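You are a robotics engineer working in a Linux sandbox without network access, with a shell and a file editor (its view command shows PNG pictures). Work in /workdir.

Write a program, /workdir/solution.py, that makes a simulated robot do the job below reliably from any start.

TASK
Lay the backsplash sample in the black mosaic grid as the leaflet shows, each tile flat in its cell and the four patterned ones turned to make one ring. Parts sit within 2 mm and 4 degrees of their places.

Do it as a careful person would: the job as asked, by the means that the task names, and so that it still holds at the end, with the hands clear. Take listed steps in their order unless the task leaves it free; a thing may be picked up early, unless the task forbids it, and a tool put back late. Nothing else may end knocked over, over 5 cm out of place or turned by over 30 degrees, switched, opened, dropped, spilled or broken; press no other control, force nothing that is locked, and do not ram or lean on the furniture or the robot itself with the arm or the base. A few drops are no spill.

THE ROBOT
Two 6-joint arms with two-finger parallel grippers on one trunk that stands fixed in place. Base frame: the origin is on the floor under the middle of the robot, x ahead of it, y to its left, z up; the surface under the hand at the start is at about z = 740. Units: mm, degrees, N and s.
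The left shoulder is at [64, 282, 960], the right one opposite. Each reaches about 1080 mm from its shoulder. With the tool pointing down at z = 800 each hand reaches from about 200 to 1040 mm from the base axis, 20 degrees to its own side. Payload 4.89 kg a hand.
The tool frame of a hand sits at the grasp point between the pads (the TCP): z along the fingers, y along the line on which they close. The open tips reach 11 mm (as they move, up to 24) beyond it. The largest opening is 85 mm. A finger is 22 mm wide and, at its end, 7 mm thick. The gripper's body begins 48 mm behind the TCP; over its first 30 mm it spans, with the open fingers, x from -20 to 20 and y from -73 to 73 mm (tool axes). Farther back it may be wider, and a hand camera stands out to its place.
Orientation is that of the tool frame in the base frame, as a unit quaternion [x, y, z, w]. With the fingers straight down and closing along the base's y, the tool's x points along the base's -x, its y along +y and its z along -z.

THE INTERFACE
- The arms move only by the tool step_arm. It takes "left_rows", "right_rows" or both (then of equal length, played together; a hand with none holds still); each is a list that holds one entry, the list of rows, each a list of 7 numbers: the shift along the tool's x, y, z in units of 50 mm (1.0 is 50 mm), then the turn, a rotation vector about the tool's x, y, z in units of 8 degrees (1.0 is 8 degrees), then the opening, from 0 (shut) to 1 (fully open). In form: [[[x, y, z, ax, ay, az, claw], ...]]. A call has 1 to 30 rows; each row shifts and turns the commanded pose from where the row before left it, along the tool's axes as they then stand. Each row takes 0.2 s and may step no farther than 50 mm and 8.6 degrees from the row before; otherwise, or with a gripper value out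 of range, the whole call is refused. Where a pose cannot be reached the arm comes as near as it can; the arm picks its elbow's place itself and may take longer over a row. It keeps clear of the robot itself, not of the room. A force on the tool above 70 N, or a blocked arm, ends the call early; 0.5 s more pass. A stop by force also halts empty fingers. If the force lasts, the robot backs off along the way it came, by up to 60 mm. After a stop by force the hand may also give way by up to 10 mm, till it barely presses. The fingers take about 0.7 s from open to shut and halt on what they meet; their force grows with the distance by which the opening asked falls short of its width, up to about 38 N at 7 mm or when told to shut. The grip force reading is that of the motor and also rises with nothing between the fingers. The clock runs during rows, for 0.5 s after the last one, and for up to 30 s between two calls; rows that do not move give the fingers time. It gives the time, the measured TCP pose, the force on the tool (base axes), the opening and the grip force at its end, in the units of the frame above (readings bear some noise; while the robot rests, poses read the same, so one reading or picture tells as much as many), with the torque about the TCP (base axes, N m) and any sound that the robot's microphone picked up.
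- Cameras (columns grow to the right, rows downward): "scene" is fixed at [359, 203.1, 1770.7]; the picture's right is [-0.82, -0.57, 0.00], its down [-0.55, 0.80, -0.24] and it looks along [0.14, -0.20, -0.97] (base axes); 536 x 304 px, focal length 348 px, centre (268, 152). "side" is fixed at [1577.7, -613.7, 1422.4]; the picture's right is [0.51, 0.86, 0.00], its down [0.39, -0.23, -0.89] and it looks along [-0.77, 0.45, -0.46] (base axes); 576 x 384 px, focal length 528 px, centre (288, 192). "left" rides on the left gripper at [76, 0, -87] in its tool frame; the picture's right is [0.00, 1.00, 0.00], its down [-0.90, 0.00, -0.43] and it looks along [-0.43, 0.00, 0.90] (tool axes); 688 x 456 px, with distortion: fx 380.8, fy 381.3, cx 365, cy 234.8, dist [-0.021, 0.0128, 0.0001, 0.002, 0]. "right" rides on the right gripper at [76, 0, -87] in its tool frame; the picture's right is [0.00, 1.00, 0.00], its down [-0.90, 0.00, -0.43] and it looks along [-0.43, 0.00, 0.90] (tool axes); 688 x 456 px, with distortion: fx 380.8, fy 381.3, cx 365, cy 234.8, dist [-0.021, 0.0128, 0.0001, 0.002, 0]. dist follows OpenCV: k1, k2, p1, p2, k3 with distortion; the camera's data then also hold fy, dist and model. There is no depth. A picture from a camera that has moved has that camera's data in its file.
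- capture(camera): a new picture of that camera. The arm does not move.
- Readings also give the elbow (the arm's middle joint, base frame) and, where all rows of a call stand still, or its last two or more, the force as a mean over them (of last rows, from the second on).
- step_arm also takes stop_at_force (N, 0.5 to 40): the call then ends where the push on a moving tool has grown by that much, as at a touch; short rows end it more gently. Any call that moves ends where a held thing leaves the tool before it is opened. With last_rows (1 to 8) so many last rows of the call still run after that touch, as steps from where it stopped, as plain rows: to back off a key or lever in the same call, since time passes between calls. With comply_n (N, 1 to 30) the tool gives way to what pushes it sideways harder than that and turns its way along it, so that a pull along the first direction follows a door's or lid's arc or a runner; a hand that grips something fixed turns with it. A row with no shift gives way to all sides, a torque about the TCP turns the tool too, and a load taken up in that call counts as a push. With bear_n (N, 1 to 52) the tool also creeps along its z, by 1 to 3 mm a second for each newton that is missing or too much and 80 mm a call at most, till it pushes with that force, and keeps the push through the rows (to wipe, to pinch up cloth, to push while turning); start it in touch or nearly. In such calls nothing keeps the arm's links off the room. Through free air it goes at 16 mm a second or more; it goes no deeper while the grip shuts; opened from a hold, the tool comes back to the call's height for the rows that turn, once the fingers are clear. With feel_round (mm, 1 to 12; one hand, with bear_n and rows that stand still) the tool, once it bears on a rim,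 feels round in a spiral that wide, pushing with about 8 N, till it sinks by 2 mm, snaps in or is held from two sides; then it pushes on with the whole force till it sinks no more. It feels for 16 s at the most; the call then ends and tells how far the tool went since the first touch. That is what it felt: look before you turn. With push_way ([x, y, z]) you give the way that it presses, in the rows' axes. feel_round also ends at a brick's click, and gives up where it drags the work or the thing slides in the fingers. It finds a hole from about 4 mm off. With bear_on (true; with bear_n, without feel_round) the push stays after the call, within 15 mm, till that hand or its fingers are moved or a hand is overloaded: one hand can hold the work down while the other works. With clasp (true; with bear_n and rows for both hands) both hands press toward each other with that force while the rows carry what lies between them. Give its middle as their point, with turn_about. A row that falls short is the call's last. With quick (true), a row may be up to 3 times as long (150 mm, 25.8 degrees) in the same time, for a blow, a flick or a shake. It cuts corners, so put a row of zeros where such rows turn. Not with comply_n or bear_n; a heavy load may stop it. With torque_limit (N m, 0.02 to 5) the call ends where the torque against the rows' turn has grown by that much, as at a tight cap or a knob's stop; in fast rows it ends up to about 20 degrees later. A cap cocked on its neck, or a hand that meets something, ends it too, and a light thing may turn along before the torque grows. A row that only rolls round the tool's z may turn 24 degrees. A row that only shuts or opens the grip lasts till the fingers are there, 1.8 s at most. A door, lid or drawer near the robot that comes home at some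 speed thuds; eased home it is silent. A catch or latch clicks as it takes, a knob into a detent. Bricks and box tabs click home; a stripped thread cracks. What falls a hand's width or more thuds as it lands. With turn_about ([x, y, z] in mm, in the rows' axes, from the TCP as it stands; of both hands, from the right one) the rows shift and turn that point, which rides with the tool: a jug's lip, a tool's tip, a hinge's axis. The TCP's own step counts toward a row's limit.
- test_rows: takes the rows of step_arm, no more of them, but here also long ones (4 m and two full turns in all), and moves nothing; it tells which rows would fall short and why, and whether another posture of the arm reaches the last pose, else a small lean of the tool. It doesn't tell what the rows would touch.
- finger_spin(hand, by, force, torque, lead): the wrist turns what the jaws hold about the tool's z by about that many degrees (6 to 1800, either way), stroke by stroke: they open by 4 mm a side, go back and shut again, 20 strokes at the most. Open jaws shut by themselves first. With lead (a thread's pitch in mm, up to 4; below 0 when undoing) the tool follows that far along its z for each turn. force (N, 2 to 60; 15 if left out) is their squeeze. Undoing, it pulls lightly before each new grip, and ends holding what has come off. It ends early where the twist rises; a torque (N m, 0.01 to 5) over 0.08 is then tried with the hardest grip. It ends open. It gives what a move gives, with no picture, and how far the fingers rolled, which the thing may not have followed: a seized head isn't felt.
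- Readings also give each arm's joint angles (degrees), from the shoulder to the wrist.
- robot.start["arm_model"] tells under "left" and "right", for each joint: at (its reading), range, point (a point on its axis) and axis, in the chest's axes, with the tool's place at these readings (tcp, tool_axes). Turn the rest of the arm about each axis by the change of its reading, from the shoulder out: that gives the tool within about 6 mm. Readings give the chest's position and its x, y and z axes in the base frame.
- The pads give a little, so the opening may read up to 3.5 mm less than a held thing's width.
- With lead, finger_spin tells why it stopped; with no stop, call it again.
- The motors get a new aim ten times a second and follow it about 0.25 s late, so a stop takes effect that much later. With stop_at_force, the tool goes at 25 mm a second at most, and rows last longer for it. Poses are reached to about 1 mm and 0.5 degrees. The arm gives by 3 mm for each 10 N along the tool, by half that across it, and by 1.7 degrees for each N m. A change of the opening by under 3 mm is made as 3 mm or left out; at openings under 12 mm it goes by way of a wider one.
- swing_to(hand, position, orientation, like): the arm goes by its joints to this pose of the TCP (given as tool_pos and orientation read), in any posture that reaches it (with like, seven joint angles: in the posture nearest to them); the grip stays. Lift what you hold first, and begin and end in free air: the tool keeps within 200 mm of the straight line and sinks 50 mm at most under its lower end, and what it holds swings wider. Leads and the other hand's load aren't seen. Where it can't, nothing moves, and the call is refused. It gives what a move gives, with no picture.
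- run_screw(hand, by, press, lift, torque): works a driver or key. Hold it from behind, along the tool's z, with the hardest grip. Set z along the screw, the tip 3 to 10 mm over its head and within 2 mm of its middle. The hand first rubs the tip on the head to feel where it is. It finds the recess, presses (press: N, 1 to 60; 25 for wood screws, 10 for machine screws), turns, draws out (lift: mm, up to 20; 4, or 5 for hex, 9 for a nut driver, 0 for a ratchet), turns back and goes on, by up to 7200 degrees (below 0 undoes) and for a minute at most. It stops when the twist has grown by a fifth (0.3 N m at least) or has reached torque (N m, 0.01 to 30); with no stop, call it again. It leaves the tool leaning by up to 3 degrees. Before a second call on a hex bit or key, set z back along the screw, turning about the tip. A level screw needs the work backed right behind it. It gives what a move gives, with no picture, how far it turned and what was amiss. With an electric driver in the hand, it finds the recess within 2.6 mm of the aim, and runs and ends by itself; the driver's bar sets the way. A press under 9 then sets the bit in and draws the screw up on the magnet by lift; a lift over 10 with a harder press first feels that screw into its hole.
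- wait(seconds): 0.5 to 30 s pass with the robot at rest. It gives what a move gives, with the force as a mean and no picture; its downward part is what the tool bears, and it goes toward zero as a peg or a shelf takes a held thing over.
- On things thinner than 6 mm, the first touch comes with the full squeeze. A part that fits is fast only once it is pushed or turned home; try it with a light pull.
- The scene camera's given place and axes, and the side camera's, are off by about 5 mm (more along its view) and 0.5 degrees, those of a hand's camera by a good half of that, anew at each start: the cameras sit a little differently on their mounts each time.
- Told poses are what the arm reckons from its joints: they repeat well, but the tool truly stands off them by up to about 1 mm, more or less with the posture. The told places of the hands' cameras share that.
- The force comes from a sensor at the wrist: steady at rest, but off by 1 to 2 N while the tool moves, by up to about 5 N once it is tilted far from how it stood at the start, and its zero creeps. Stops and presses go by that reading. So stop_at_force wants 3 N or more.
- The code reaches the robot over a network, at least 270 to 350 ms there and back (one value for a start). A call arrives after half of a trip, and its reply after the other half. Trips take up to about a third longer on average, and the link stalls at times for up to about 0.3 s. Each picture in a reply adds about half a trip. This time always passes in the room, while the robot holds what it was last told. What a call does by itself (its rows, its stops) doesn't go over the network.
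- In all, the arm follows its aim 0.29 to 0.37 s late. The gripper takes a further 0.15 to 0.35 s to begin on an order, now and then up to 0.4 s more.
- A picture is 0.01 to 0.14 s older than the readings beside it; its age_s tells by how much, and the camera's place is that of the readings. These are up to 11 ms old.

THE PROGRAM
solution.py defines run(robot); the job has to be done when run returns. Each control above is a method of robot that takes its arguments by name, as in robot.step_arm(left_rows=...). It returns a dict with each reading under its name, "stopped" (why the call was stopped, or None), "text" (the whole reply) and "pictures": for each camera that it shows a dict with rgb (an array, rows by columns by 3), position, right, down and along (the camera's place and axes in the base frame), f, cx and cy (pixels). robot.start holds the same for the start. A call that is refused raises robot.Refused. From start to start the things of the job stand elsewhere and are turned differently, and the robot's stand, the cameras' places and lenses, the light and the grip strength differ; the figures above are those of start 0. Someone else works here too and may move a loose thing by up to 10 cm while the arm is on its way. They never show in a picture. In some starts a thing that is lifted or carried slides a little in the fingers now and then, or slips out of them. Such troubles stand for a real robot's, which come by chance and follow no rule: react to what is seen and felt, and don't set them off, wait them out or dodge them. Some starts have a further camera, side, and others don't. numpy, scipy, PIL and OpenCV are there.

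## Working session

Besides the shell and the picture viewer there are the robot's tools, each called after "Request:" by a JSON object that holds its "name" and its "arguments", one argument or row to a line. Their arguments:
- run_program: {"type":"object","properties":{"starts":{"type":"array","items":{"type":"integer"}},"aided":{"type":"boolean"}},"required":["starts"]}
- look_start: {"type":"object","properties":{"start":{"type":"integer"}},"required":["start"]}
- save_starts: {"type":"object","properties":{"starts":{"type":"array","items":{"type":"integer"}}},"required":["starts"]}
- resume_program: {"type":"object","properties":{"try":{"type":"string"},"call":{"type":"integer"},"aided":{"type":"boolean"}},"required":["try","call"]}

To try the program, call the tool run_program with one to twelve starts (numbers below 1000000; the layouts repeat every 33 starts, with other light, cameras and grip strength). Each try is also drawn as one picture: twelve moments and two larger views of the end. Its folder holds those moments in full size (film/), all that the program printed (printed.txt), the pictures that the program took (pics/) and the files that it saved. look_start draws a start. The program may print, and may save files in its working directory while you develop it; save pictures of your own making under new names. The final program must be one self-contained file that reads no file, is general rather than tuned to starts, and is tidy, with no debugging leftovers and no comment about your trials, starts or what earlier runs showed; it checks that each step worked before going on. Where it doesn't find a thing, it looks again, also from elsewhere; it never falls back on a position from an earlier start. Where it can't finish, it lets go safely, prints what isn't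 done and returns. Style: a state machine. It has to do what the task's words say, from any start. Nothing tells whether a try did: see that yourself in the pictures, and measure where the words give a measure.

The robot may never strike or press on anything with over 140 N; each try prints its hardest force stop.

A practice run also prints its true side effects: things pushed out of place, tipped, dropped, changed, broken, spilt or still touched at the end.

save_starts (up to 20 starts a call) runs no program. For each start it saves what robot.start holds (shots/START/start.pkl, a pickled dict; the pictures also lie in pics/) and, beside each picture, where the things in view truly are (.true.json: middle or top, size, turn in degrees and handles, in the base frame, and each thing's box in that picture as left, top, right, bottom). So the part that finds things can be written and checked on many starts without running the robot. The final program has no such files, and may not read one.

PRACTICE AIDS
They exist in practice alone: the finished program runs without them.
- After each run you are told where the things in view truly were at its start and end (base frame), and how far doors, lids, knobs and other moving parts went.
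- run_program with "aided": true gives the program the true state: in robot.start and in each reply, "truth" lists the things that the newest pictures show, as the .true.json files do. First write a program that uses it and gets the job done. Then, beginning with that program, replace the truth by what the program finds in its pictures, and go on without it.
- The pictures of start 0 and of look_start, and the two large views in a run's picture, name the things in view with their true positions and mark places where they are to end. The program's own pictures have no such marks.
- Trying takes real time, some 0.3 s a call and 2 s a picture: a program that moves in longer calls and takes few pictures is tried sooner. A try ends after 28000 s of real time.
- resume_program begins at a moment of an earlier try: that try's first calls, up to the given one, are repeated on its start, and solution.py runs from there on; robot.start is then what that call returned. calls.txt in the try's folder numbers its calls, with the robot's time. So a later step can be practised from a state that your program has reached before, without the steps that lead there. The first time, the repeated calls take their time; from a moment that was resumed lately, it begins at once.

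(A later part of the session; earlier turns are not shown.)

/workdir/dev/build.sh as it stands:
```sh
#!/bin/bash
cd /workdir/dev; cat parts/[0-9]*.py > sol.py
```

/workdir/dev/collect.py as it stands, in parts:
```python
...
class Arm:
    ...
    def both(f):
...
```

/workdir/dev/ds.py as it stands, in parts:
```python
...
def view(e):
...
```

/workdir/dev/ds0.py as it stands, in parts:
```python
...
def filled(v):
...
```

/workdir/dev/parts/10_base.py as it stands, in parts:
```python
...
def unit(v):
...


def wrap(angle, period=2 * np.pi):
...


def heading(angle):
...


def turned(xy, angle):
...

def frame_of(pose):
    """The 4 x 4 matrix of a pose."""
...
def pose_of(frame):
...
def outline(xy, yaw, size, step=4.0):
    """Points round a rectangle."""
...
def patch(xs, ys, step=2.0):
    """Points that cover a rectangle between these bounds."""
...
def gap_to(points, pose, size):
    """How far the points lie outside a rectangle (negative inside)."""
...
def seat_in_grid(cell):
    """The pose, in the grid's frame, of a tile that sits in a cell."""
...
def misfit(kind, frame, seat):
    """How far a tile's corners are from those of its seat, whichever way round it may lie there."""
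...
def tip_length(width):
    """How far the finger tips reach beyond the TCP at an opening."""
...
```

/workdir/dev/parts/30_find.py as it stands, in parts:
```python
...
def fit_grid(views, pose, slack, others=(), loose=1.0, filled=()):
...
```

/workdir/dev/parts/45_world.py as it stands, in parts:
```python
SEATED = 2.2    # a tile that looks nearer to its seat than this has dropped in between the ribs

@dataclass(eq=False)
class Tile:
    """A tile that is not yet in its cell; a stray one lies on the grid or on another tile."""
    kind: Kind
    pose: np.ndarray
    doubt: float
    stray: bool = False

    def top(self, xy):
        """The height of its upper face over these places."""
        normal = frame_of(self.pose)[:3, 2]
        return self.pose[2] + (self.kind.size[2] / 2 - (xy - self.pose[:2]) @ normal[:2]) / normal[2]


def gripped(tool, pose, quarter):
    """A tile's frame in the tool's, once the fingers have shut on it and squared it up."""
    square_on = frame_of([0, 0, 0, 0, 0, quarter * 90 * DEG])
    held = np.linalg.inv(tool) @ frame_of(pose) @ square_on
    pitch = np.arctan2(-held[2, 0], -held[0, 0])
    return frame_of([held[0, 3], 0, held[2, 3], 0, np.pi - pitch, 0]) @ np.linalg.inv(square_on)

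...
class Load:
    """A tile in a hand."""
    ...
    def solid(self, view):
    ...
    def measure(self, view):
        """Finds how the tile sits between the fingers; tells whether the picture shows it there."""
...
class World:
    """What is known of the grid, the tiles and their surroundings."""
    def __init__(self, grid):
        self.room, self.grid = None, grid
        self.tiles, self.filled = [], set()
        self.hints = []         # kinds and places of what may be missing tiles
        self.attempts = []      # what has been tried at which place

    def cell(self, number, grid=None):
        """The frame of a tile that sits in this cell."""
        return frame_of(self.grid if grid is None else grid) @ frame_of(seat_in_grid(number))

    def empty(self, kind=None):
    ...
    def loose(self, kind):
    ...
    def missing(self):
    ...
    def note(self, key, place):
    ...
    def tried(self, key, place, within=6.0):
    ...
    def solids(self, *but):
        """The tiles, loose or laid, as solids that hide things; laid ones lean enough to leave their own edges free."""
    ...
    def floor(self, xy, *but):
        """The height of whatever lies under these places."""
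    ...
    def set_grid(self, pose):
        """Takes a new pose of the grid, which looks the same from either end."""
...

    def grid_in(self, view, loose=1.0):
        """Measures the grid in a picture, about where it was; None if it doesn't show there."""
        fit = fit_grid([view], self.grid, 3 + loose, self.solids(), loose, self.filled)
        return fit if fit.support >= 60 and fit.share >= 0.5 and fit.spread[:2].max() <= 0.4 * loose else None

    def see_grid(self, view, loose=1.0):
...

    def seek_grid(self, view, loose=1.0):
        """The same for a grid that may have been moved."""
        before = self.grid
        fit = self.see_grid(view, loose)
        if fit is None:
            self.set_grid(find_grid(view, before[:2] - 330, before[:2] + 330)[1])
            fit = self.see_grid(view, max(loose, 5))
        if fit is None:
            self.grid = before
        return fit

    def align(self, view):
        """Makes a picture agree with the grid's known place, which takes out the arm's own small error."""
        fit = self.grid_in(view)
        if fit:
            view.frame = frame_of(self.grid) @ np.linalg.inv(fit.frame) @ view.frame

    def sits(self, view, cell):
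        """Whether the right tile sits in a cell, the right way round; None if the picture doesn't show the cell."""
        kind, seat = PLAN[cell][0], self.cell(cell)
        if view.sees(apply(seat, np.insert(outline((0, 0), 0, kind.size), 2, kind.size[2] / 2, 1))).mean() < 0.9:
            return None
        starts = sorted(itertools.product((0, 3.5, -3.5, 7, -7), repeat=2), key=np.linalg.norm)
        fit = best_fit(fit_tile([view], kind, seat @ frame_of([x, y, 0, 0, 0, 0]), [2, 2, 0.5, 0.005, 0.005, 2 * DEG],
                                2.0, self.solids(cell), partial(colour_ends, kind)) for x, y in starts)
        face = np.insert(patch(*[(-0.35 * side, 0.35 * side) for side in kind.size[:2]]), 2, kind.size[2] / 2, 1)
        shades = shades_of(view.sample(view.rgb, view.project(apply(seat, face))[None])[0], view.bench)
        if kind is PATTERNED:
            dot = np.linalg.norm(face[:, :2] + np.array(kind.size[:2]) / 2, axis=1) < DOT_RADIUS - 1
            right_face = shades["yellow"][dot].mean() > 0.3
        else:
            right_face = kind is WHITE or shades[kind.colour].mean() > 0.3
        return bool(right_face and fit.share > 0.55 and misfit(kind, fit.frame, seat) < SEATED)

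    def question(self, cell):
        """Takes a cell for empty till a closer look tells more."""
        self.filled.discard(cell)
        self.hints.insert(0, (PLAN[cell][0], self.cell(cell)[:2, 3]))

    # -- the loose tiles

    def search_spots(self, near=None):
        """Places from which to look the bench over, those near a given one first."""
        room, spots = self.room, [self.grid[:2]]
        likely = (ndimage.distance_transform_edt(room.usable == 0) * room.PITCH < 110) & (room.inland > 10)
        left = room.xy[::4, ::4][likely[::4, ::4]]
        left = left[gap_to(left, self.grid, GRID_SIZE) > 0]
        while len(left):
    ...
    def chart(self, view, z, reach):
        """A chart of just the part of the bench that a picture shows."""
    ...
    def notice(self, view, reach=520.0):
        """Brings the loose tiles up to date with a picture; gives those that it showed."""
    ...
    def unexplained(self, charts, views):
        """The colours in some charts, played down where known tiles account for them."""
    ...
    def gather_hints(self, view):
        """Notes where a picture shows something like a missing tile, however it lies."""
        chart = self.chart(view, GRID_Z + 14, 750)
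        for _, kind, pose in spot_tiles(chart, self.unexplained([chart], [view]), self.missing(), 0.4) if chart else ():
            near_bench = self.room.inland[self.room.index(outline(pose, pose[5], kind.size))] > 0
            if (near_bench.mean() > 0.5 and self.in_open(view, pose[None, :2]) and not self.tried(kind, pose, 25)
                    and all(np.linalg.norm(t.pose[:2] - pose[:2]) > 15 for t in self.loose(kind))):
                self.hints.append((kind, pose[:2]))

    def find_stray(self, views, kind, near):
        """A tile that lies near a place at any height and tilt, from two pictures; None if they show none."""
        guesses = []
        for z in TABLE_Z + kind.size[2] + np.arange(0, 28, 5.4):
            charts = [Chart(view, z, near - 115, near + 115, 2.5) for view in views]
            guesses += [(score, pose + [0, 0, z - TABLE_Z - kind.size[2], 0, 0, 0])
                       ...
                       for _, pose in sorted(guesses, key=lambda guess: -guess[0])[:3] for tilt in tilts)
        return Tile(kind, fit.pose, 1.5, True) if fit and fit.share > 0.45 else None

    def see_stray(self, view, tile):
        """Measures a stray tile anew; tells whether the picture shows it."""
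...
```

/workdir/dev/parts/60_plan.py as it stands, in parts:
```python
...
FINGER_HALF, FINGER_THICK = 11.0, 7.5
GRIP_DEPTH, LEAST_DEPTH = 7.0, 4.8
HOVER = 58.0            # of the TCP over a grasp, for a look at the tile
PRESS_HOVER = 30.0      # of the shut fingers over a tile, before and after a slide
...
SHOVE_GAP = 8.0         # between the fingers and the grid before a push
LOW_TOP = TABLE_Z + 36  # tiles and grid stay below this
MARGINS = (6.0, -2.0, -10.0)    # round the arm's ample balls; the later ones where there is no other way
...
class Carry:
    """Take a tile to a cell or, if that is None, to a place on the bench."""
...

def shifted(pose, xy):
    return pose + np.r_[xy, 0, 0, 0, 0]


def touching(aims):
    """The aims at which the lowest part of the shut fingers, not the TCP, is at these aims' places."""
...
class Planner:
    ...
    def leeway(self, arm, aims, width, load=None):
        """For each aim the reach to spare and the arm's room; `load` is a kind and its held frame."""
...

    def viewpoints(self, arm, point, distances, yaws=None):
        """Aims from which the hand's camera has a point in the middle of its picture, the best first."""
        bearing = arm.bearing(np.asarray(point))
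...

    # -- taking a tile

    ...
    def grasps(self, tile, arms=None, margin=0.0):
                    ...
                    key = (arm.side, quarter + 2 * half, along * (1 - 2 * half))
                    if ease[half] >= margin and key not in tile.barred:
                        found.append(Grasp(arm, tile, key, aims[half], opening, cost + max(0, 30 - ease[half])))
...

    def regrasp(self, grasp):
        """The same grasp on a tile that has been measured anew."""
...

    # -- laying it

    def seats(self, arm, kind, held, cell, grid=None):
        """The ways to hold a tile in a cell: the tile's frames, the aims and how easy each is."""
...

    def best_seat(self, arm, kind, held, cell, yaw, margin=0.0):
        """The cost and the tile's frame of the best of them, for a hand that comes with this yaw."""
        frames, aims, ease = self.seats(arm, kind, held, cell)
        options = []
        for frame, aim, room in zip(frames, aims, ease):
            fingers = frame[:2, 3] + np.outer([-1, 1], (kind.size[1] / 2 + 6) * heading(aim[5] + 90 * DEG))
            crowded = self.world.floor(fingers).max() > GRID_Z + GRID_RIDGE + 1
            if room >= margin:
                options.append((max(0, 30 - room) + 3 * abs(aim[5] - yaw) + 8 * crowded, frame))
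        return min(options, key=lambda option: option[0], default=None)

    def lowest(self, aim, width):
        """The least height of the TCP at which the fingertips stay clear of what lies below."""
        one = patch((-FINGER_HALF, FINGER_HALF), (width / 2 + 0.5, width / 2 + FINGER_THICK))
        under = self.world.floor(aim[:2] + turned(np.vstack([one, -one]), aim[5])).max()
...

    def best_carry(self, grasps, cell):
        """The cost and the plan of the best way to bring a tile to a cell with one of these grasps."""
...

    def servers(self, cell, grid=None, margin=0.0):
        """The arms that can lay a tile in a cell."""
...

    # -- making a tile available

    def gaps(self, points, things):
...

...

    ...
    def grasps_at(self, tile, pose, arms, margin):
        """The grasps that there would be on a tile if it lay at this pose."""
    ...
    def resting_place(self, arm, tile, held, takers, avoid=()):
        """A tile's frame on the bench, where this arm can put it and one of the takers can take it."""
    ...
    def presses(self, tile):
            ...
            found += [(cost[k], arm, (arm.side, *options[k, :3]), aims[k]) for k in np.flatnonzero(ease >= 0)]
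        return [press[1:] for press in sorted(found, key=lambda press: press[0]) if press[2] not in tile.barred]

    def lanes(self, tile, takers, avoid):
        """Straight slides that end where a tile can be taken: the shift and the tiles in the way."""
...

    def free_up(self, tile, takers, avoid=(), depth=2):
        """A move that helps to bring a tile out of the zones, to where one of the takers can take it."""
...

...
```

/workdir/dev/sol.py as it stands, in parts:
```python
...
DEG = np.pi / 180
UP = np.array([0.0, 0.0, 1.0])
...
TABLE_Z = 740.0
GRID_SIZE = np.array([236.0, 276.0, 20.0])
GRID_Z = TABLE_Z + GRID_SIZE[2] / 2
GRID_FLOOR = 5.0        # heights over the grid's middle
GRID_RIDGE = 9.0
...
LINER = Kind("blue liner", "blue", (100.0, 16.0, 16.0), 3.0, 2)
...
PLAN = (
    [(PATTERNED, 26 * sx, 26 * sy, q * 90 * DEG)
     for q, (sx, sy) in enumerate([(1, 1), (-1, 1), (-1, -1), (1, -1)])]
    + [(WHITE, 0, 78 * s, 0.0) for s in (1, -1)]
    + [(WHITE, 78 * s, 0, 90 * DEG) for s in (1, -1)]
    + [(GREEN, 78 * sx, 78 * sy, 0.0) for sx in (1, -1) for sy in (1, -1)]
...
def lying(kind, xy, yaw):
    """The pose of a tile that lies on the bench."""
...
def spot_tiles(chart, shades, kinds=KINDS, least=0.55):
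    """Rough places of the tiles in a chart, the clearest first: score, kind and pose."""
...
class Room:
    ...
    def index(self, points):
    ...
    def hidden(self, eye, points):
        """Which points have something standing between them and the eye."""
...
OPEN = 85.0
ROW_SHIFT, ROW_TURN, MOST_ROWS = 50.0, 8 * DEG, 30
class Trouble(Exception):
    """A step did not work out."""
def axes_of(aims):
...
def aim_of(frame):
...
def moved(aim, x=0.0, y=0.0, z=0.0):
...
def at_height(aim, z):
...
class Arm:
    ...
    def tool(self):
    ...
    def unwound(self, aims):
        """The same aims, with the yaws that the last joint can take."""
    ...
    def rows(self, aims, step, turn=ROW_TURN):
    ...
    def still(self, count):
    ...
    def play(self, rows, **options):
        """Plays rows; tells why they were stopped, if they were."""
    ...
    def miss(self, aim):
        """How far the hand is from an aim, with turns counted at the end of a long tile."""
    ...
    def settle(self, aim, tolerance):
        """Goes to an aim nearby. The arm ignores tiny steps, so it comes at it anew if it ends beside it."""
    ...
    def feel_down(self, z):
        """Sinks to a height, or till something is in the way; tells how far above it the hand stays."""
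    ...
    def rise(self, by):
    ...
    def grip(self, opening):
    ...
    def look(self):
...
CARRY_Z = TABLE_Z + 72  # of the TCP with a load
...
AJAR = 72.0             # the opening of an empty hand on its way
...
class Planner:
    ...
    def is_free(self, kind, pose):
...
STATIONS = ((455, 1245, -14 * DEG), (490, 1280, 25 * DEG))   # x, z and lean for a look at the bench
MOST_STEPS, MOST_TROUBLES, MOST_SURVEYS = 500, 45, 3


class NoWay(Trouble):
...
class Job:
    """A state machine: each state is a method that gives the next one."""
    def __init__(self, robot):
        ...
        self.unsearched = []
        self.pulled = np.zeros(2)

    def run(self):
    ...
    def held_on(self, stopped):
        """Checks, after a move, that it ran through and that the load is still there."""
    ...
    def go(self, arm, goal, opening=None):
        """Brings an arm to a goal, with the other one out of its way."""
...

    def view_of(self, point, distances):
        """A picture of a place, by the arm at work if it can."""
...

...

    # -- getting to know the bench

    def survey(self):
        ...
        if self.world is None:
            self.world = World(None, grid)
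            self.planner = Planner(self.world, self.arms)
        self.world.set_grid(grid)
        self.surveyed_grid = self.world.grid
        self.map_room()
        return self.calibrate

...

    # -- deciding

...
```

```bash
cd /workdir/dev; cp parts/60_plan.py old60.py; cp parts/70_job.py old70.py
python3 - <<'EOF'
import re
p='parts/60_plan.py'; s=open(p).read()
def sub(a,b,cnt=1):
    global s
    assert s.count(a)==cnt,(a,s.count(a)); s=s.replace(a,b)
def between(a,b,new):
    global s
    i=s.index(a); j=s.index(b,i) if b else len(s); s=s[:i]+new+s[j:]
between('@dataclass\nclass Drag:','def shifted','''@dataclass
class Drag:
    """Slide a tile, or with None the grid, under the shut fingers."""
    arm: Arm
    tile: Tile
    key: tuple
    aim: np.ndarray     # where the fingers bear on it
    shift: np.ndarray


@dataclass
class Shove:
    """Push the grid by one of its sides, with both open fingers."""
    arm: Arm
    key: tuple
    aim: np.ndarray     # where the fingers stand beside it
    shift: np.ndarray


''')
between('    def viewpoints(','    # -- taking a tile','''    def viewpoints(self, arm, point, distances, other_eye=None):
        """Aims from which the hand's camera has a point in the middle of its picture, the best first;
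        if another picture's eye is given, only those that show the point from a different side."""
        point = np.asarray(point, float)
        bearing = arm.bearing(point)
        options = np.array(list(itertools.product(distances, range(-150, 151, 30), (0, 15, 30, 45, -15))), float)
        aims = np.array([np.r_[point, lean * DEG * heading(bearing), bearing + turn * DEG] for _, turn, lean in options])
        axes, distance = axes_of(aims), options[:, 0]
        sight = axes @ [-np.sin(15 * DEG), 0, np.cos(15 * DEG)]
        eyes = point - distance[:, None] * sight
        aims[:, :3] = eyes - axes @ arm.lens[:3, 3]
        aims = arm.unwound(aims)
        spare, room = self.leeway(arm, aims, OPEN)
        good = (spare > 15) & (room > 15) & (aims[:, 2] > LOW_TOP + 40) & (aims[:, 0] > 280)
        if other_eye is not None:
            good &= sight @ unit(point - other_eye) < np.cos(22 * DEG)
        cost = (distance * (1 + 1.5 * (1 + sight[:, 2])) + 15 * np.abs(aims[:, 5] - arm.aim[5])
                + 60 * np.hypot(*aims[:, 3:5].T))
        return [aims[k] for k in np.argsort(cost) if good[k] and not self.world.room.hidden(eyes[k], point[None])[0]]

''')
sub('if ease[half] >= margin and key not in tile.barred:','if ease[half] >= margin:')
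between('    def regrasp(','    # -- laying it','''    def untried_grasps(self, tile):
        return [grasp for grasp in self.grasps(tile) if not self.world.tried(grasp.key, tile.pose)]

    def regrasp(self, grasp):
        """The same grasp on a tile that has been measured anew."""
        return next((new for new in self.grasps(grasp.tile, [grasp.arm], -4) if new.key == grasp.key), None)

''')
between('    def seats(','    def lowest(','''    def best_seat(self, arm, kind, held, cell, yaw, margin=0.0):
        """The cost and the tile's frame of the best way to hold it in a cell, for a hand that comes with this yaw."""
        frames = [self.world.cell(cell) @ frame_of([0, 0, 0, 0, 0, 2 * np.pi * k / kind.turns])
                  for k in range(kind.turns)]
        aims = arm.unwound([aim_of(frame @ np.linalg.inv(held)) for frame in frames])
        options = []
        for frame, aim, ease in zip(frames, aims, self.ease(arm, aims, kind.size[1] + 10, HOVER - 10, (kind, held))):
            fingers = frame[:2, 3] + np.outer([-1, 1], (kind.size[1] / 2 + 6) * heading(aim[5] + 90 * DEG))
            crowded = self.world.floor(fingers).max() > GRID_Z + GRID_RIDGE + 1
            if ease >= margin:
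                options.append((max(0, 30 - ease) + 3 * abs(aim[5] - yaw) + 8 * crowded, frame))
        return min(options, key=lambda option: option[0], default=None)

''')
between('    def servers(','    # -- making a tile available','''    def reach(self, arm, cell, shifts=((0, 0),)):
        """How easily an arm could lay a tile in a cell after each of these shifts of the grid."""
        kind, seat = PLAN[cell][0], pose_of(self.world.cell(cell))
        z = seat[2] + kind.size[2] / 2 - GRIP_DEPTH + tip_length(kind.size[1])
        yaws = seat[5] + np.arange(0, 360, 90 if kind.size[0] == kind.size[1] else 180) * DEG
        aims = [[*(seat[:2] + shift), z, 0, 0, yaw] for shift in shifts for yaw in yaws]
        return self.ease(arm, aims, kind.size[1] + 10, HOVER - 10).reshape(len(shifts), -1).max(1)

    def servers(self, cells):
        """The arms that can lay a tile in one of these cells."""
        return [arm for arm in self.arms if any(self.reach(arm, cell)[0] >= 0 for cell in cells)]

''')
sub('''        return [press[1:] for press in sorted(found, key=lambda press: press[0]) if press[2] not in tile.barred]
''','''        return [(arm, key, aim) for _, arm, key, aim in sorted(found, key=lambda press: press[0])
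                if not self.world.tried(key, tile.pose)]

    def drag(self, tile, shift, presses):
        """A slide by the best press that allows it. A liner is pressed on its rear edge, so that it doesn't roll."""
        across = heading(tile.pose[5] + 90 * DEG)
        crosswise = unit(shift) @ across
        rear = -7 * np.sign(crosswise) * across * (tile.kind is LINER and abs(crosswise) > 0.25)
        for arm, key, aim in presses[:120]:
            aim = moved(aim, *rear)
            if self.ease(arm, np.linspace(aim, moved(aim, *shift), 6), 0, PRESS_HOVER).min() >= 0:
                return Drag(arm, tile, key, aim, shift)
        return None
''')
between('    def free_up(',None,'''    def set_aside(self, tile, grasps, takers, avoid=()):
        """A carry to a free place on the bench."""
        for arm in self.arms:
            for grasp in [grasp for grasp in grasps if grasp.arm is arm][:2]:
                target = self.resting_place(arm, tile, grasp.held, takers, avoid)
                if target is not None:
                    return Carry(grasp, None, target)
        return None

    def free_up(self, tile, takers, avoid=(), depth=2):
        """A move that helps to bring a tile out of the zones, to where one of the takers can take it."""
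        grasps = self.untried_grasps(tile)
        carry = self.set_aside(tile, grasps, takers, avoid)
        if carry:
            return carry
        presses = self.presses(tile)
        for shift, blockers in self.lanes(tile, takers if grasps else self.arms, avoid)[:8] if presses else ():
            drag = self.drag(tile, shift, presses)
            if drag and not blockers:
                return drag
            if drag and depth:
                lane = [(shifted(tile.pose, share * shift), tile.kind.size) for share in np.linspace(0, 1, 9)]
                move = self.free_up(blockers[0], self.arms, [*avoid, *lane], depth - 1)
                if move:
                    return move
        return None

    def nudges(self, tile):
        """Short slides of a stray tile: into a cell that it nearly sits in, or to where the fingers find room."""
        world, kind = self.world, tile.kind
        for seat in (pose_of(world.cell(cell)) for cell in world.empty(kind)):
            off, turn = seat[:2] - tile.pose[:2], wrap(seat[5] - tile.pose[5], 2 * np.pi / kind.turns)
            if np.linalg.norm(off) < 20 and abs(turn) < 15 * DEG:
                yield off + 6 * unit(off)
        face = tile.pose[:2] + turned(patch(*[(-side / 2, side / 2) for side in kind.size[:2]]), tile.pose[5])
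        support = world.floor(face, tile).max()
        for distance, way in itertools.product((14, 24, 36), heading(np.arange(0, 360, 30) * DEG)):
            under = np.array([world.floor(face + share * distance * way, tile).max() for share in (0.3, 0.6, 1)])
            pose = shifted(tile.pose, distance * way) * [1, 1, 0, 0, 0, 1]
            pose[2] = under[-1] + kind.size[2] / 2
            inside = gap_to(pose[:2], world.grid, GRID_SIZE) < -20 or under[-1] == TABLE_Z
            if under.max() <= support and inside and self.grasps_at(tile, pose, self.arms, 5):
                yield distance * way

    def mend(self, tile, in_turn):
        """A move that helps to bring a stray tile into a cell or, if it isn't its turn, back on the bench."""
        grasps = self.untried_grasps(tile)
        carries = [self.best_carry(grasps, cell) for cell in self.world.empty(tile.kind) if in_turn]
        carry = min(carries, key=lambda option: option[0], default=(0, None))[1]
        carry = carry or self.set_aside(tile, grasps, self.arms)
        if carry:
            return carry
        presses = self.presses(tile)
        return next(filter(None, (self.drag(tile, shift, presses) for shift in self.nudges(tile))), None)

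    # -- moving the grid

    def grid_ways(self):
        return heading(self.world.grid[5] + np.arange(4) * 90 * DEG)

    def free_run(self, way):
        """How far the grid can slide that way and still stand wholly on the bench, clear of what stands there."""
        grid, room, steps = self.world.grid, self.world.room, np.arange(0, 251, 5.0)
        foot, rim = (outline(grid, grid[5], GRID_SIZE[:2] + more) + steps[:, None, None] * way for more in (-8, 10))
        amiss = (room.inland[room.index(foot)] == 0).sum(1) + (room.top[room.index(rim)] > 0).sum(1)
        return steps[np.argmax(np.r_[amiss > amiss[0], True]) - 1]

    def hook(self, shift):
        """A pull on the grid, by a rib of an empty cell."""
        way, options = unit(shift), []
        for cell in self.world.empty():
            kind, frame = PLAN[cell][0], self.world.cell(cell)
            half = np.abs(way @ frame[:2, :2]) @ kind.size[:2] / 2
            xy = frame[:2, 3] + way * max(half - FINGER_HALF - 3, 0)
            ahead, aside = turned(xy - self.world.grid[:2], -np.arctan2(way[1], way[0]))
            narrow = half < FINGER_HALF + 1
            for arm, turn in itertools.product(self.arms, (90, -90) if narrow else (0, 180)):
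                yaw, key = np.arctan2(way[1], way[0]) + turn * DEG, (arm.side, "hook", cell, turn)
                aim = arm.unwound(touching([*xy, GRID_Z + GRID_FLOOR, 0, 0, yaw]))
                ease = self.ease(arm, np.linspace(aim, moved(aim, *shift), 4), 0, HOVER).min()
                if ease >= 0 and not self.world.tried(key, self.world.grid):
                    cost = (3 * abs(aside) - ahead + 200 * (kind is LINER) + max(0, 40 - ease)
                            + 3 * abs(aim[5] - arm.aim[5]))
                    options.append((cost, Drag(arm, None, key, aim, shift + 4 * way)))
        return min(options, key=lambda option: option[0], default=(0, None))[1]

    def shove(self, shift):
        """A push on the middle of a side of the grid."""
        grid, way, options = self.world.grid, unit(shift), []
        half = np.abs(turned(way, -grid[5])) @ GRID_SIZE[:2] / 2
        xy = grid[:2] - (half + FINGER_HALF + SHOVE_GAP) * way
        for arm, turn in itertools.product(self.arms, (0, 180)):
            yaw, key = np.arctan2(way[1], way[0]) + turn * DEG, (arm.side, "shove", *np.round(way), turn)
            aim = arm.unwound([*xy, TABLE_Z + 4.5 + tip_length(OPEN), 0, 0, yaw])
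            ease = self.ease(arm, np.linspace(aim, moved(aim, *shift), 4), OPEN, HOVER).min()
            if ease >= -6 and not self.world.tried(key, grid):
                options.append((5 * arm.parked + turn / 60 - min(ease, 30), Shove(arm, key, aim, shift + SHOVE_GAP * way)))
        return min(options, key=lambda option: option[0], default=(0, None))[1]

    def lane(self, move):
        """The zones that a move of the grid needs, and the tiles that lie in them."""
        zones = [(shifted(self.world.grid, share * move.shift), GRID_SIZE) for share in (0.5, 1.05)]
        zones += [(move.aim, (2 * FINGER_HALF, OPEN + 30))] if isinstance(move, Shove) else []
        return zones, [tile for tile in self.world.tiles
                       if self.gaps(outline(tile.pose, tile.pose[5], tile.kind.size), zones).min() < 6]

    def better_places(self):
        """Shifts of the grid that bring more of the empty cells within reach, with the earlier cells counting more."""
        shifts = [np.zeros(2)] + [distance * way for way in self.grid_ways()
                                  for distance in np.arange(10, self.free_run(way) + 1, 5)]
        reach = np.transpose([np.max([self.reach(arm, cell, shifts) for arm in self.arms], 0)
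                              for cell in self.world.empty()])
        better = [k for k in range(1, len(shifts)) if tuple(reach[k] >= 3) > tuple(reach[0] >= 0)]
        better.sort(key=lambda k: (tuple(reach[k] < 3), tuple(reach[k] < 8), np.linalg.norm(shifts[k])))
        return [shifts[k] for k in better]

    def bring_grid(self, urgent):
        """A move toward a better place for the grid. A pull needs an empty cell, a push can wait till it is urgent."""
        for shift in self.better_places()[:12]:
            move = self.shove(shift) or self.hook(shift)
            if isinstance(move, Shove) and not urgent:
                return None
            if move:
                zones, blockers = self.lane(move)
                move = self.free_up(blockers[0], self.arms, zones) if blockers else move
            if move:
                return move
        return None

    def way_back(self, shift):
        """A push that takes the grid back by a part of this shift; the one away from the robot comes last."""
        for self.margin, way in itertools.product(MARGINS, sorted(self.grid_ways(), key=lambda way: way[0])):
            distance = min(shift @ way, self.free_run(way))
            move = self.shove(distance * way) if distance > 12 else None
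            if move:
                return move
        return None

    # -- the next move

    def next_move(self, kind):
        """What to do next toward laying the tiles of this kind; None if there is no way."""
        for self.margin in MARGINS:
            mends = (self.mend(tile, tile.kind is kind) for tile in list(self.world.tiles) if tile.stray)
            move = next(filter(None, mends), None) or self.move_for(kind)
            if move:
                return move
        return None

    def move_for(self, kind):
        world = self.world
        cells = [cell for cell in world.empty(kind) if self.servers([cell])]
        if not all(self.servers([cell]) for cell in world.empty()):
            move = self.bring_grid(urgent=not cells)
            if move:
                return move
        tiles = [tile for tile in world.loose(kind) if not tile.stray]
        if not tiles or not cells:
            return None
        options = [[self.best_carry(grasps, cell) for cell in cells] for grasps in map(self.untried_grasps, tiles)]
        pairs = zip(*linear_sum_assignment([[min(cost, 1e4) for cost, _ in row] for row in options]))
        direct = [options[t][c] for t, c in pairs if options[t][c][1]]
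        if direct:
            return min(direct, key=lambda option: option[0] + 100 * option[1].grasp.arm.parked)[1]
        moves = (self.free_up(tile, self.servers(cells)) for tile in sorted(tiles, key=lambda tile: tile.pose[0]))
        return next(filter(None, moves), None)

''')
open(p,'w').write(s)

p='parts/45_world.py'; s=open(p).read()
between('    def grid_in(','    def seek_grid','''    def align(self, view, loose=1.0):
        """Makes a picture agree with the grid's known place, which takes out the arm's own small error.
        Gives the grid as it was measured; None if it doesn't show there."""
        fit = fit_grid([view], self.grid, 3 + loose, self.solids(), loose, self.filled)
        if fit.support < 60 or fit.share < 0.5 or fit.spread[:2].max() > 0.4 * loose:
            return None
        view.frame = frame_of(self.grid) @ np.linalg.inv(fit.frame) @ view.frame
        return fit

''') if False else None
between('    def grid_in(','    def seek_grid','''    def see_grid(self, view, loose=1.0, fixed=False):
        """Measures the grid in a picture, about where it was, and makes the two agree: by moving the grid or,
        if that is taken as fixed, the picture. Gives the fit; None if the grid doesn't show there."""
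        fit = fit_grid([view], self.grid, 3 + loose, self.solids(), loose, self.filled)
        if fit.support < 60 or fit.share < 0.5 or fit.spread[:2].max() > 0.4 * loose:
            return None
        if not fixed:
            self.set_grid(fit.pose)
        view.frame = frame_of(self.grid) @ np.linalg.inv(fit.frame) @ view.frame
        return fit

''')
between('    def align(','    def sits(','')
sub('''    def cell(self, number, grid=None):
        """The frame of a tile that sits in this cell."""
        return frame_of(self.grid if grid is None else grid) @ frame_of(seat_in_grid(number))''','''    def cell(self, number):
        """The frame of a tile that sits in this cell."""
        return frame_of(self.grid) @ frame_of(seat_in_grid(number))''')
open(p,'w').write(s)
EOF
```

```text
(no output)
```

```bash
cd /workdir/dev
python3 - <<'EOF'
p='parts/45_world.py'; s=open(p).read()
def sub(a,b,cnt=1):
    global s
    assert s.count(a)==cnt,(a,s.count(a)); s=s.replace(a,b)
def between(a,b,new):
    global s
    i=s.index(a); j=s.index(b,i) if b else len(s); s=s[:i]+new+s[j:]
sub('''        self.tiles, self.filled = [], set()
''','''        self.tiles, self.filled = [], set()
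        self.vouched = set()    # filled cells that have stood a close look from two sides
''')
sub('''        return Tile(kind, fit.pose, 1.5, True) if fit and fit.share > 0.45 else None
''','''        plausible = fit and (self.room.usable[self.room.index(fit.pose)] or gap_to(fit.pose[:2], self.grid, GRID_SIZE) < 50)
        return Tile(kind, fit.pose, 1.5, True) if plausible and fit.share > 0.45 else None

    def account_for(self, kind, near, views):
        """Settles, from two pictures of a place, whether a tile lies loose there, sits in a cell or lies astray."""
        for view in views:
            self.notice(view)
        cells = [n for n in self.empty(kind) if np.linalg.norm(self.cell(n)[:2, 3] - near) < 40]
        seated = {n for n in cells if all(self.sits(view, n) for view in views)}
        stray = not seated and (cells or kind in self.missing()) and self.find_stray(views, kind, near)
        if stray:
            seated = {n for n in cells if misfit(kind, frame_of(stray.pose), self.cell(n)) < SEATED
                      and stray.pose[2] < self.cell(n)[2, 3] + 1.2}
            self.tiles += [] if seated else [stray]
        self.filled |= seated
        self.vouched |= seated
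''')
open(p,'w').write(s)

p='parts/70_job.py'; s=open(p).read()
between('    def view_of(','    # -- getting to know','''    def view_of(self, point, distances, other_eye=None):
        """A picture of a place, by the arm at work if it can."""
        arms = [self.arm] if self.load else sorted(self.arms, key=lambda arm: arm is not self.arm)
        for some, arm in itertools.product((distances, np.add(distances, 200)), arms):
            for aim in self.planner.viewpoints(arm, point, some, other_eye)[:3]:
                try:
                    self.go(arm, aim, None if self.load else AJAR)
                except NoWay:
                    continue
                view = arm.look()
                view.blockers += [self.load.solid(view)] if self.load else []
                return view
        raise Trouble(f"no camera gets a view of {np.round(point)}")

    def find_grid_again(self):
        """Finds the grid after it has been moved."""
        for distances in ((260, 320), (400, 480)):
            if self.world.seek_grid(self.view_of(self.world.grid[:3], distances)):
                return
        raise Trouble("the grid does not show")

    def lose(self, tile, near):
        """Gives a tile up for lost, to be sought near a place first."""
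        self.world.tiles = [other for other in self.world.tiles if other is not tile]
        self.unsearched = self.world.search_spots(near)

    def review(self, tile):
        """Measures a loose tile from nearby."""
        tile.doubt = min(tile.doubt, SURE)
        if tile not in self.world.notice(self.view_of(tile.pose[:3], (220, 280, 350)), 750):
            self.lose(tile, tile.pose)

''')
sub("self.world = World(None, grid)","self.world = World(grid)")
sub("        self.surveyed_grid = self.world.grid\n","        self.surveyed_grid, self.world.attempts = self.world.grid, []\n")
sub("MOST_STEPS, MOST_TROUBLES, MOST_SURVEYS = 500, 45, 3\n","MOST_STEPS, MOST_TROUBLES, MOST_SURVEYS = 500, 45, 3\nSURE = 2.5      # a tile's place in more doubt than this wants a closer look\n")
between('    # -- deciding',None,'''    # -- deciding and searching

    def choose(self):
        """Picks the next move toward the first of the leaflet's steps that is not done."""
        world = self.world
        if not world.empty():
            return self.inspect
        world.hints = [hint for hint in world.hints if hint[0] in world.missing()]
        if world.hints:
            return self.examine
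        if world.missing() and self.unsearched:
            return self.search
        kind = PLAN[world.empty()[0]][0]
        self.move = self.planner.next_move(kind)
        if isinstance(self.move, Carry):
            return self.pick
        if self.move:
            return self.drag_tile if isinstance(self.move, Drag) and self.move.tile else self.move_grid
        if any(tile.doubt > SURE for tile in world.tiles):
            return self.look_closer
        print(f"choose: no way to lay a {kind.name} tile")
        return self.survey if self.surveys < MOST_SURVEYS else None

    def look_closer(self):
        self.review(max(self.world.tiles, key=lambda tile: tile.doubt))
        return self.choose

    def search(self):
        """Looks at the next place where a missing tile may lie."""
        view = self.view_of(np.r_[self.unsearched.pop(0), TABLE_Z + 10], (370, 440))
        self.world.notice(view, 750)
        self.world.gather_hints(view)
        return self.choose

    def examine(self):
        """Follows the next hint, with close looks from two sides."""
        world = self.world
        kind, near = world.hints.pop(0)
        world.note(kind, near)
        point = np.r_[near, GRID_Z + 10]
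        first = self.view_of(point, (190, 250))
        if world.see_grid(first) is None and gap_to(near, world.grid, GRID_SIZE) < 0:
            self.find_grid_again()
        second = self.view_of(point, (190, 250), first.eye)
        world.see_grid(second, fixed=True)
        world.account_for(kind, near, [first, second])
        self.unsearched = self.unsearched or world.search_spots(near) if first is None else self.unsearched
        return self.choose

    # -- carrying a tile

    def confirm(self, tile, view):
        """Tells whether a tile still lies where it is to be taken, and looks for it if not."""
        if tile.stray:
            self.world.see_grid(view)
            if self.world.see_stray(view, tile):
                return True
        elif tile in self.world.notice(view):
            return True
        if tile in self.world.tiles and not tile.stray:
            self.review(tile)
        else:
            self.lose(tile, tile.pose)
        return False

    def pick(self):
        """Measures a tile from just above it, grips it and lifts it."""
        grasp = self.move.grasp
        arm, tile, quarter = grasp.arm, grasp.tile, grasp.key[1]
        self.world.note(grasp.key, tile.pose)
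        for _ in range(3):
            self.go(arm, moved(grasp.aim, z=HOVER), AJAR)
            grasp = self.confirm(tile, arm.look()) and self.planner.regrasp(grasp)
            if not grasp:
                return self.choose
            if arm.miss(grasp.aim) < 25:
                break
        arm.opening = grasp.opening
        arm.move(moved(grasp.aim, z=30), step=20.0)
        arm.settle(moved(grasp.aim, z=16), 1.0)
        short = arm.feel_down(grasp.aim[2])
        if short > 1.8 or arm.miss(grasp.aim) > 3:
            raise Trouble(f"the fingers stay {short:.1f} mm short of their grasp")
        arm.grip(0)
        if abs(arm.width - tile.kind.size[1]) > 3.5:
            raise Trouble(f"the fingers shut to {arm.width:.1f} mm on the {tile.kind.name} tile")
        self.world.tiles.remove(tile)
        self.load = Load(tile, quarter, gripped(arm.tool, tile.pose, quarter))
        self.held_on(arm.move(at_height(arm.aim, max(arm.aim[2] + 15, CARRY_Z)), step=12.0))
        return self.carry

    def seat(self):
        """The aim that puts the load where it is to go; None if the arm can't bring it there."""
        arm, load, move = self.arm, self.load, self.move
        if move.cell is not None:
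            seat = self.planner.best_seat(arm, load.tile.kind, load.held, move.cell, arm.aim[5], -6)
            move.target = seat and seat[1]
        return None if move.target is None else arm.unwound(aim_of(move.target @ np.linalg.inv(load.held)))

    def carry(self):
        """Brings the load over its place, and there measures both."""
        arm, load, world = self.arm, self.load, self.world
        aim = self.seat()
        for _ in range(5):
            if aim is None:
                break
            self.go(arm, at_height(aim, CARRY_Z))
            view = arm.look()
            if not load.measure(view):
                raise Trouble(f"the {load.tile.kind.name} tile does not show between the fingers")
            view.blockers.append(load.solid(view))
            if self.move.cell is None:
                world.notice(view)
                if not self.planner.is_free(load.tile.kind, pose_of(self.move.target)):
                    break
            elif world.see_grid(view) is None:
                self.find_grid_again()
            aim = self.seat()
            if aim is not None and arm.miss(aim) < 8 and np.allclose(arm.tool[:3, 3], view.tool[:3, 3], atol=1):
                return self.lay
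        raise Trouble(f"the {load.tile.kind.name} tile can't be brought to its place")

    def lay(self):
        """Lowers the load as far as the fingers can go, and lets go of it."""
        arm, tile, move, world = self.arm, self.load.tile, self.move, self.world
        aim = self.seat()
        lowest = max(aim[2], self.planner.lowest(aim, tile.kind.size[1]) + 1.0)
        arm.settle(at_height(aim, max(lowest + 5, aim[2] + 13)), 0.7)
        self.held_on(None)
        short = arm.feel_down(lowest)
        self.held_on(None)
        if short > 2.5 and move.cell is not None:
            raise Trouble(f"the {tile.kind.name} tile stays {short:.1f} mm short of its place")
        self.let_go()
        if move.cell is None:
            world.tiles.append(Tile(tile.kind, lying(tile.kind, move.target[:2, 3], pose_of(move.target)[5]), 3.0))
            return self.choose
        world.filled.add(move.cell)
        return self.check

    def let_go(self):
        arm, self.load = self.arm, None
        arm.grip(arm.width + 9)
        arm.rise(14)
        arm.opening = AJAR
        arm.rise(HOVER - 14)

    def check(self):
        """Looks whether the tile just laid sits in its cell."""
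        view, cell = self.arm.look(), self.move.cell
        if self.world.see_grid(view) and self.world.sits(view, cell):
            return self.choose
        return self.question([cell])

    def question(self, cells):
        """Takes these cells for empty till a closer look tells more."""
        world = self.world
        world.filled -= set(cells)
        world.hints = [(PLAN[cell][0], world.cell(cell)[:2, 3]) for cell in cells]
        self.unsearched = world.search_spots(world.grid)
        return self.examine

    def put_back(self):
        """Brings a load that gives trouble back to the bench."""
        arm, load = self.arm, self.load
        target = self.planner.resting_place(arm, load.tile, load.held, self.arms)
        target = frame_of(load.tile.pose) if target is None else target
        self.go(arm, at_height(aim_of(target @ np.linalg.inv(load.held)), CARRY_Z))
        return self.set_down

    def set_down(self):
        """Lowers the load on whatever lies below it, and lets go."""
        arm, load = self.arm, self.load
        arm.feel_down(self.planner.lowest(arm.aim, arm.width) + 1.0)
        self.lose(load.tile, arm.aim)
        self.let_go()
        return self.choose

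    # -- sliding things

    def slide(self, move, force):
        """Presses the shut fingers on something and draws it along; tells how far they went."""
        arm, aim = move.arm, move.aim
        self.go(arm, moved(aim, z=PRESS_HOVER), 0.0)
        arm.grip(0)
        arm.settle(moved(aim, z=12), 1.5)
        off = arm.feel_down(aim[2] - 9) - 9
        if not -7 < off < 4.5:
            raise Trouble(f"the fingers meet nothing within {off:.1f} mm of the expected height")
        start, press = arm.aim, {"bear_n": force, "push_way": list(map(float, -UP @ arm.tool[:3, :3]))}
        stopped = arm.play(arm.still(3), **press)
        for _ in range(8):
            rest = start[:2] + move.shift - arm.aim[:2]
            if stopped or rest @ unit(move.shift) < 3:
                break
            stopped = arm.play(arm.rows([moved(arm.aim, *rest)], 5.0)[:MOST_ROWS], **press)
        went = arm.aim[:2] - start[:2]
        arm.move(moved(arm.aim, *(-2 * unit(went)), 6), at_height(arm.aim, aim[2] + PRESS_HOVER), step=15.0)
        return went

    def push(self, move):
        """Sets the open fingers down beside the grid and pushes it along; tells how far it went."""
        arm, way = move.arm, unit(move.shift)
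        self.go(arm, moved(move.aim, z=HOVER), OPEN)
        arm.settle(moved(move.aim, z=30), 1.5)
        if arm.feel_down(move.aim[2]) > 2.5:
            raise Trouble("the fingers don't get down beside the grid")
        arm.move(moved(move.aim, *move.shift), step=5.0, stop_at_force=35.0)
        clear = moved(arm.aim, *(-SHOVE_GAP * way))
        arm.move(clear, moved(clear, z=HOVER), step=15.0)
        return clear[:2] - move.aim[:2]

    def drag_tile(self):
        """Slides a tile to where it can be taken, or a stray one into its cell."""
        tile, world = self.move.tile, self.world
        if tile.doubt > SURE:
            self.review(tile)
            return self.choose
        world.note(self.move.key, tile.pose)
        went = self.slide(self.move, 5.0)
        if tile.stray:
            self.lose(tile, tile.pose)
            world.hints.insert(0, (tile.kind, tile.pose[:2] + went / 2))
            return self.examine
        tile.pose = shifted(tile.pose, went)
        view = self.view_of(shifted(tile.pose, -went / 2)[:3], (260, 330))
        if tile not in world.notice(view, 750):
            self.lose(tile, tile.pose)
        return self.choose

    def move_grid(self):
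        """Pulls or pushes the grid, after a look at it and at its way."""
        move, world = self.move, self.world
        planned = world.grid
        world.note(move.key, planned)
        view = self.view_of(shifted(planned, move.shift / 2)[:3], (330, 400))
        if world.see_grid(view, 2.0) is None:
            self.find_grid_again()
        world.notice(view)
        before = world.grid
        off = before[:2] + turned(move.aim[:2] - planned[:2], before[5] - planned[5]) - move.aim[:2]
        if np.linalg.norm(off) > 6 or self.planner.lane(move)[1]:
            return self.choose
        move.aim = moved(move.aim, *off)
        world.grid = shifted(before, self.push(move) if isinstance(move, Shove) else self.slide(move, 11.0))
        try:
            self.find_grid_again()
        finally:
            self.displaced += world.grid[:2] - before[:2]
        return self.choose

    # -- ending

    def inspect(self):
        """Looks the whole sample over from two sides."""
        world, eye, amiss = self.world, None, set()
        world.tiles = []
        for _ in range(2):
            view = self.view_of(world.grid[:3], (330, 400), eye)
            if world.seek_grid(view, 2.0) is None:
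                self.find_grid_again()
                return self.inspect
            amiss |= {cell for cell in world.filled - world.vouched if world.sits(view, cell) is False}
            eye = view.eye
        return self.question(sorted(amiss)) if amiss else self.return_grid

    def return_grid(self):
        """Pushes the grid back by as much as the hands have moved it."""
        self.move = self.planner.way_back(-self.displaced)
        return self.move_grid if self.move else None

    def recover(self):
        """Gets the hand up and clear after a step that went wrong."""
        arm = self.arm
        if self.planner is None:
            return None
        if self.load and arm.width < self.load.tile.kind.size[1] - 5:
            self.lose(self.load.tile, arm.aim)
            self.load = None
        if self.load is None and arm.opening == 0 and arm.width > 4:
            arm.grip(arm.width + 9)
        if arm.aim[2] < CARRY_Z - 3:
            arm.move(at_height(arm.aim, CARRY_Z), step=12.0)
        if self.load is None:
            return self.choose if all(arm.calibrated for arm in self.arms) else self.calibrate
        self.load.troubles += 1
        return (self.carry, self.carry, self.put_back, self.put_back, self.set_down)[min(self.load.troubles, 5) - 1]

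    def finish(self):
        """Lets go of any load, takes the hands away and tells how the job stands."""
        steps = [self.set_down] * bool(self.load) + [partial(self.park, arm) for arm in self.arms if self.planner]
        for step in steps:
            try:
                step()
            except (Trouble, self.robot.Refused) as trouble:
                print(f"finish: {trouble}")
        empty = self.world.empty() if self.world else range(len(PLAN))
        if empty:
            print("Not done: cells without their tile:", ", ".join(PLAN[cell][0].name for cell in empty))
        else:
            print("Done: all tiles are laid.")
        if np.linalg.norm(self.displaced) > 40:
            print(f"Not done: the grid stands {np.linalg.norm(self.displaced):.0f} mm from its place.")


def run(robot):
    Job(robot).run()
''')
sub("        self.unsearched = self.unsearched or world.search_spots(near) if first is None else self.unsearched\n","")
sub("        self.pulled = np.zeros(2)\n","        self.displaced = np.zeros(2)    # by how much the hands have moved the grid\n")
open(p,'w').write(s)
p='parts/45_world.py'; s=open(p).read()
between('    def question(','    # -- the loose tiles','')
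sub('''        chart = self.chart(view, GRID_Z + 14, 750)
        for _, kind, pose in spot_tiles(chart, self.unexplained([chart], [view]), self.missing(), 0.4) if chart else ():''','''        chart = self.missing() and self.chart(view, GRID_Z + 14, 750)
        for _, kind, pose in spot_tiles(chart, self.unexplained([chart], [view]), self.missing(), 0.4) if chart else ():''')
open(p,'w').write(s)
EOF
./build.sh; python3 -c "import sol"; python3 -m pyflakes sol.py 2>&1 | head
```

```text
python3.13: No module named pyflakes
```

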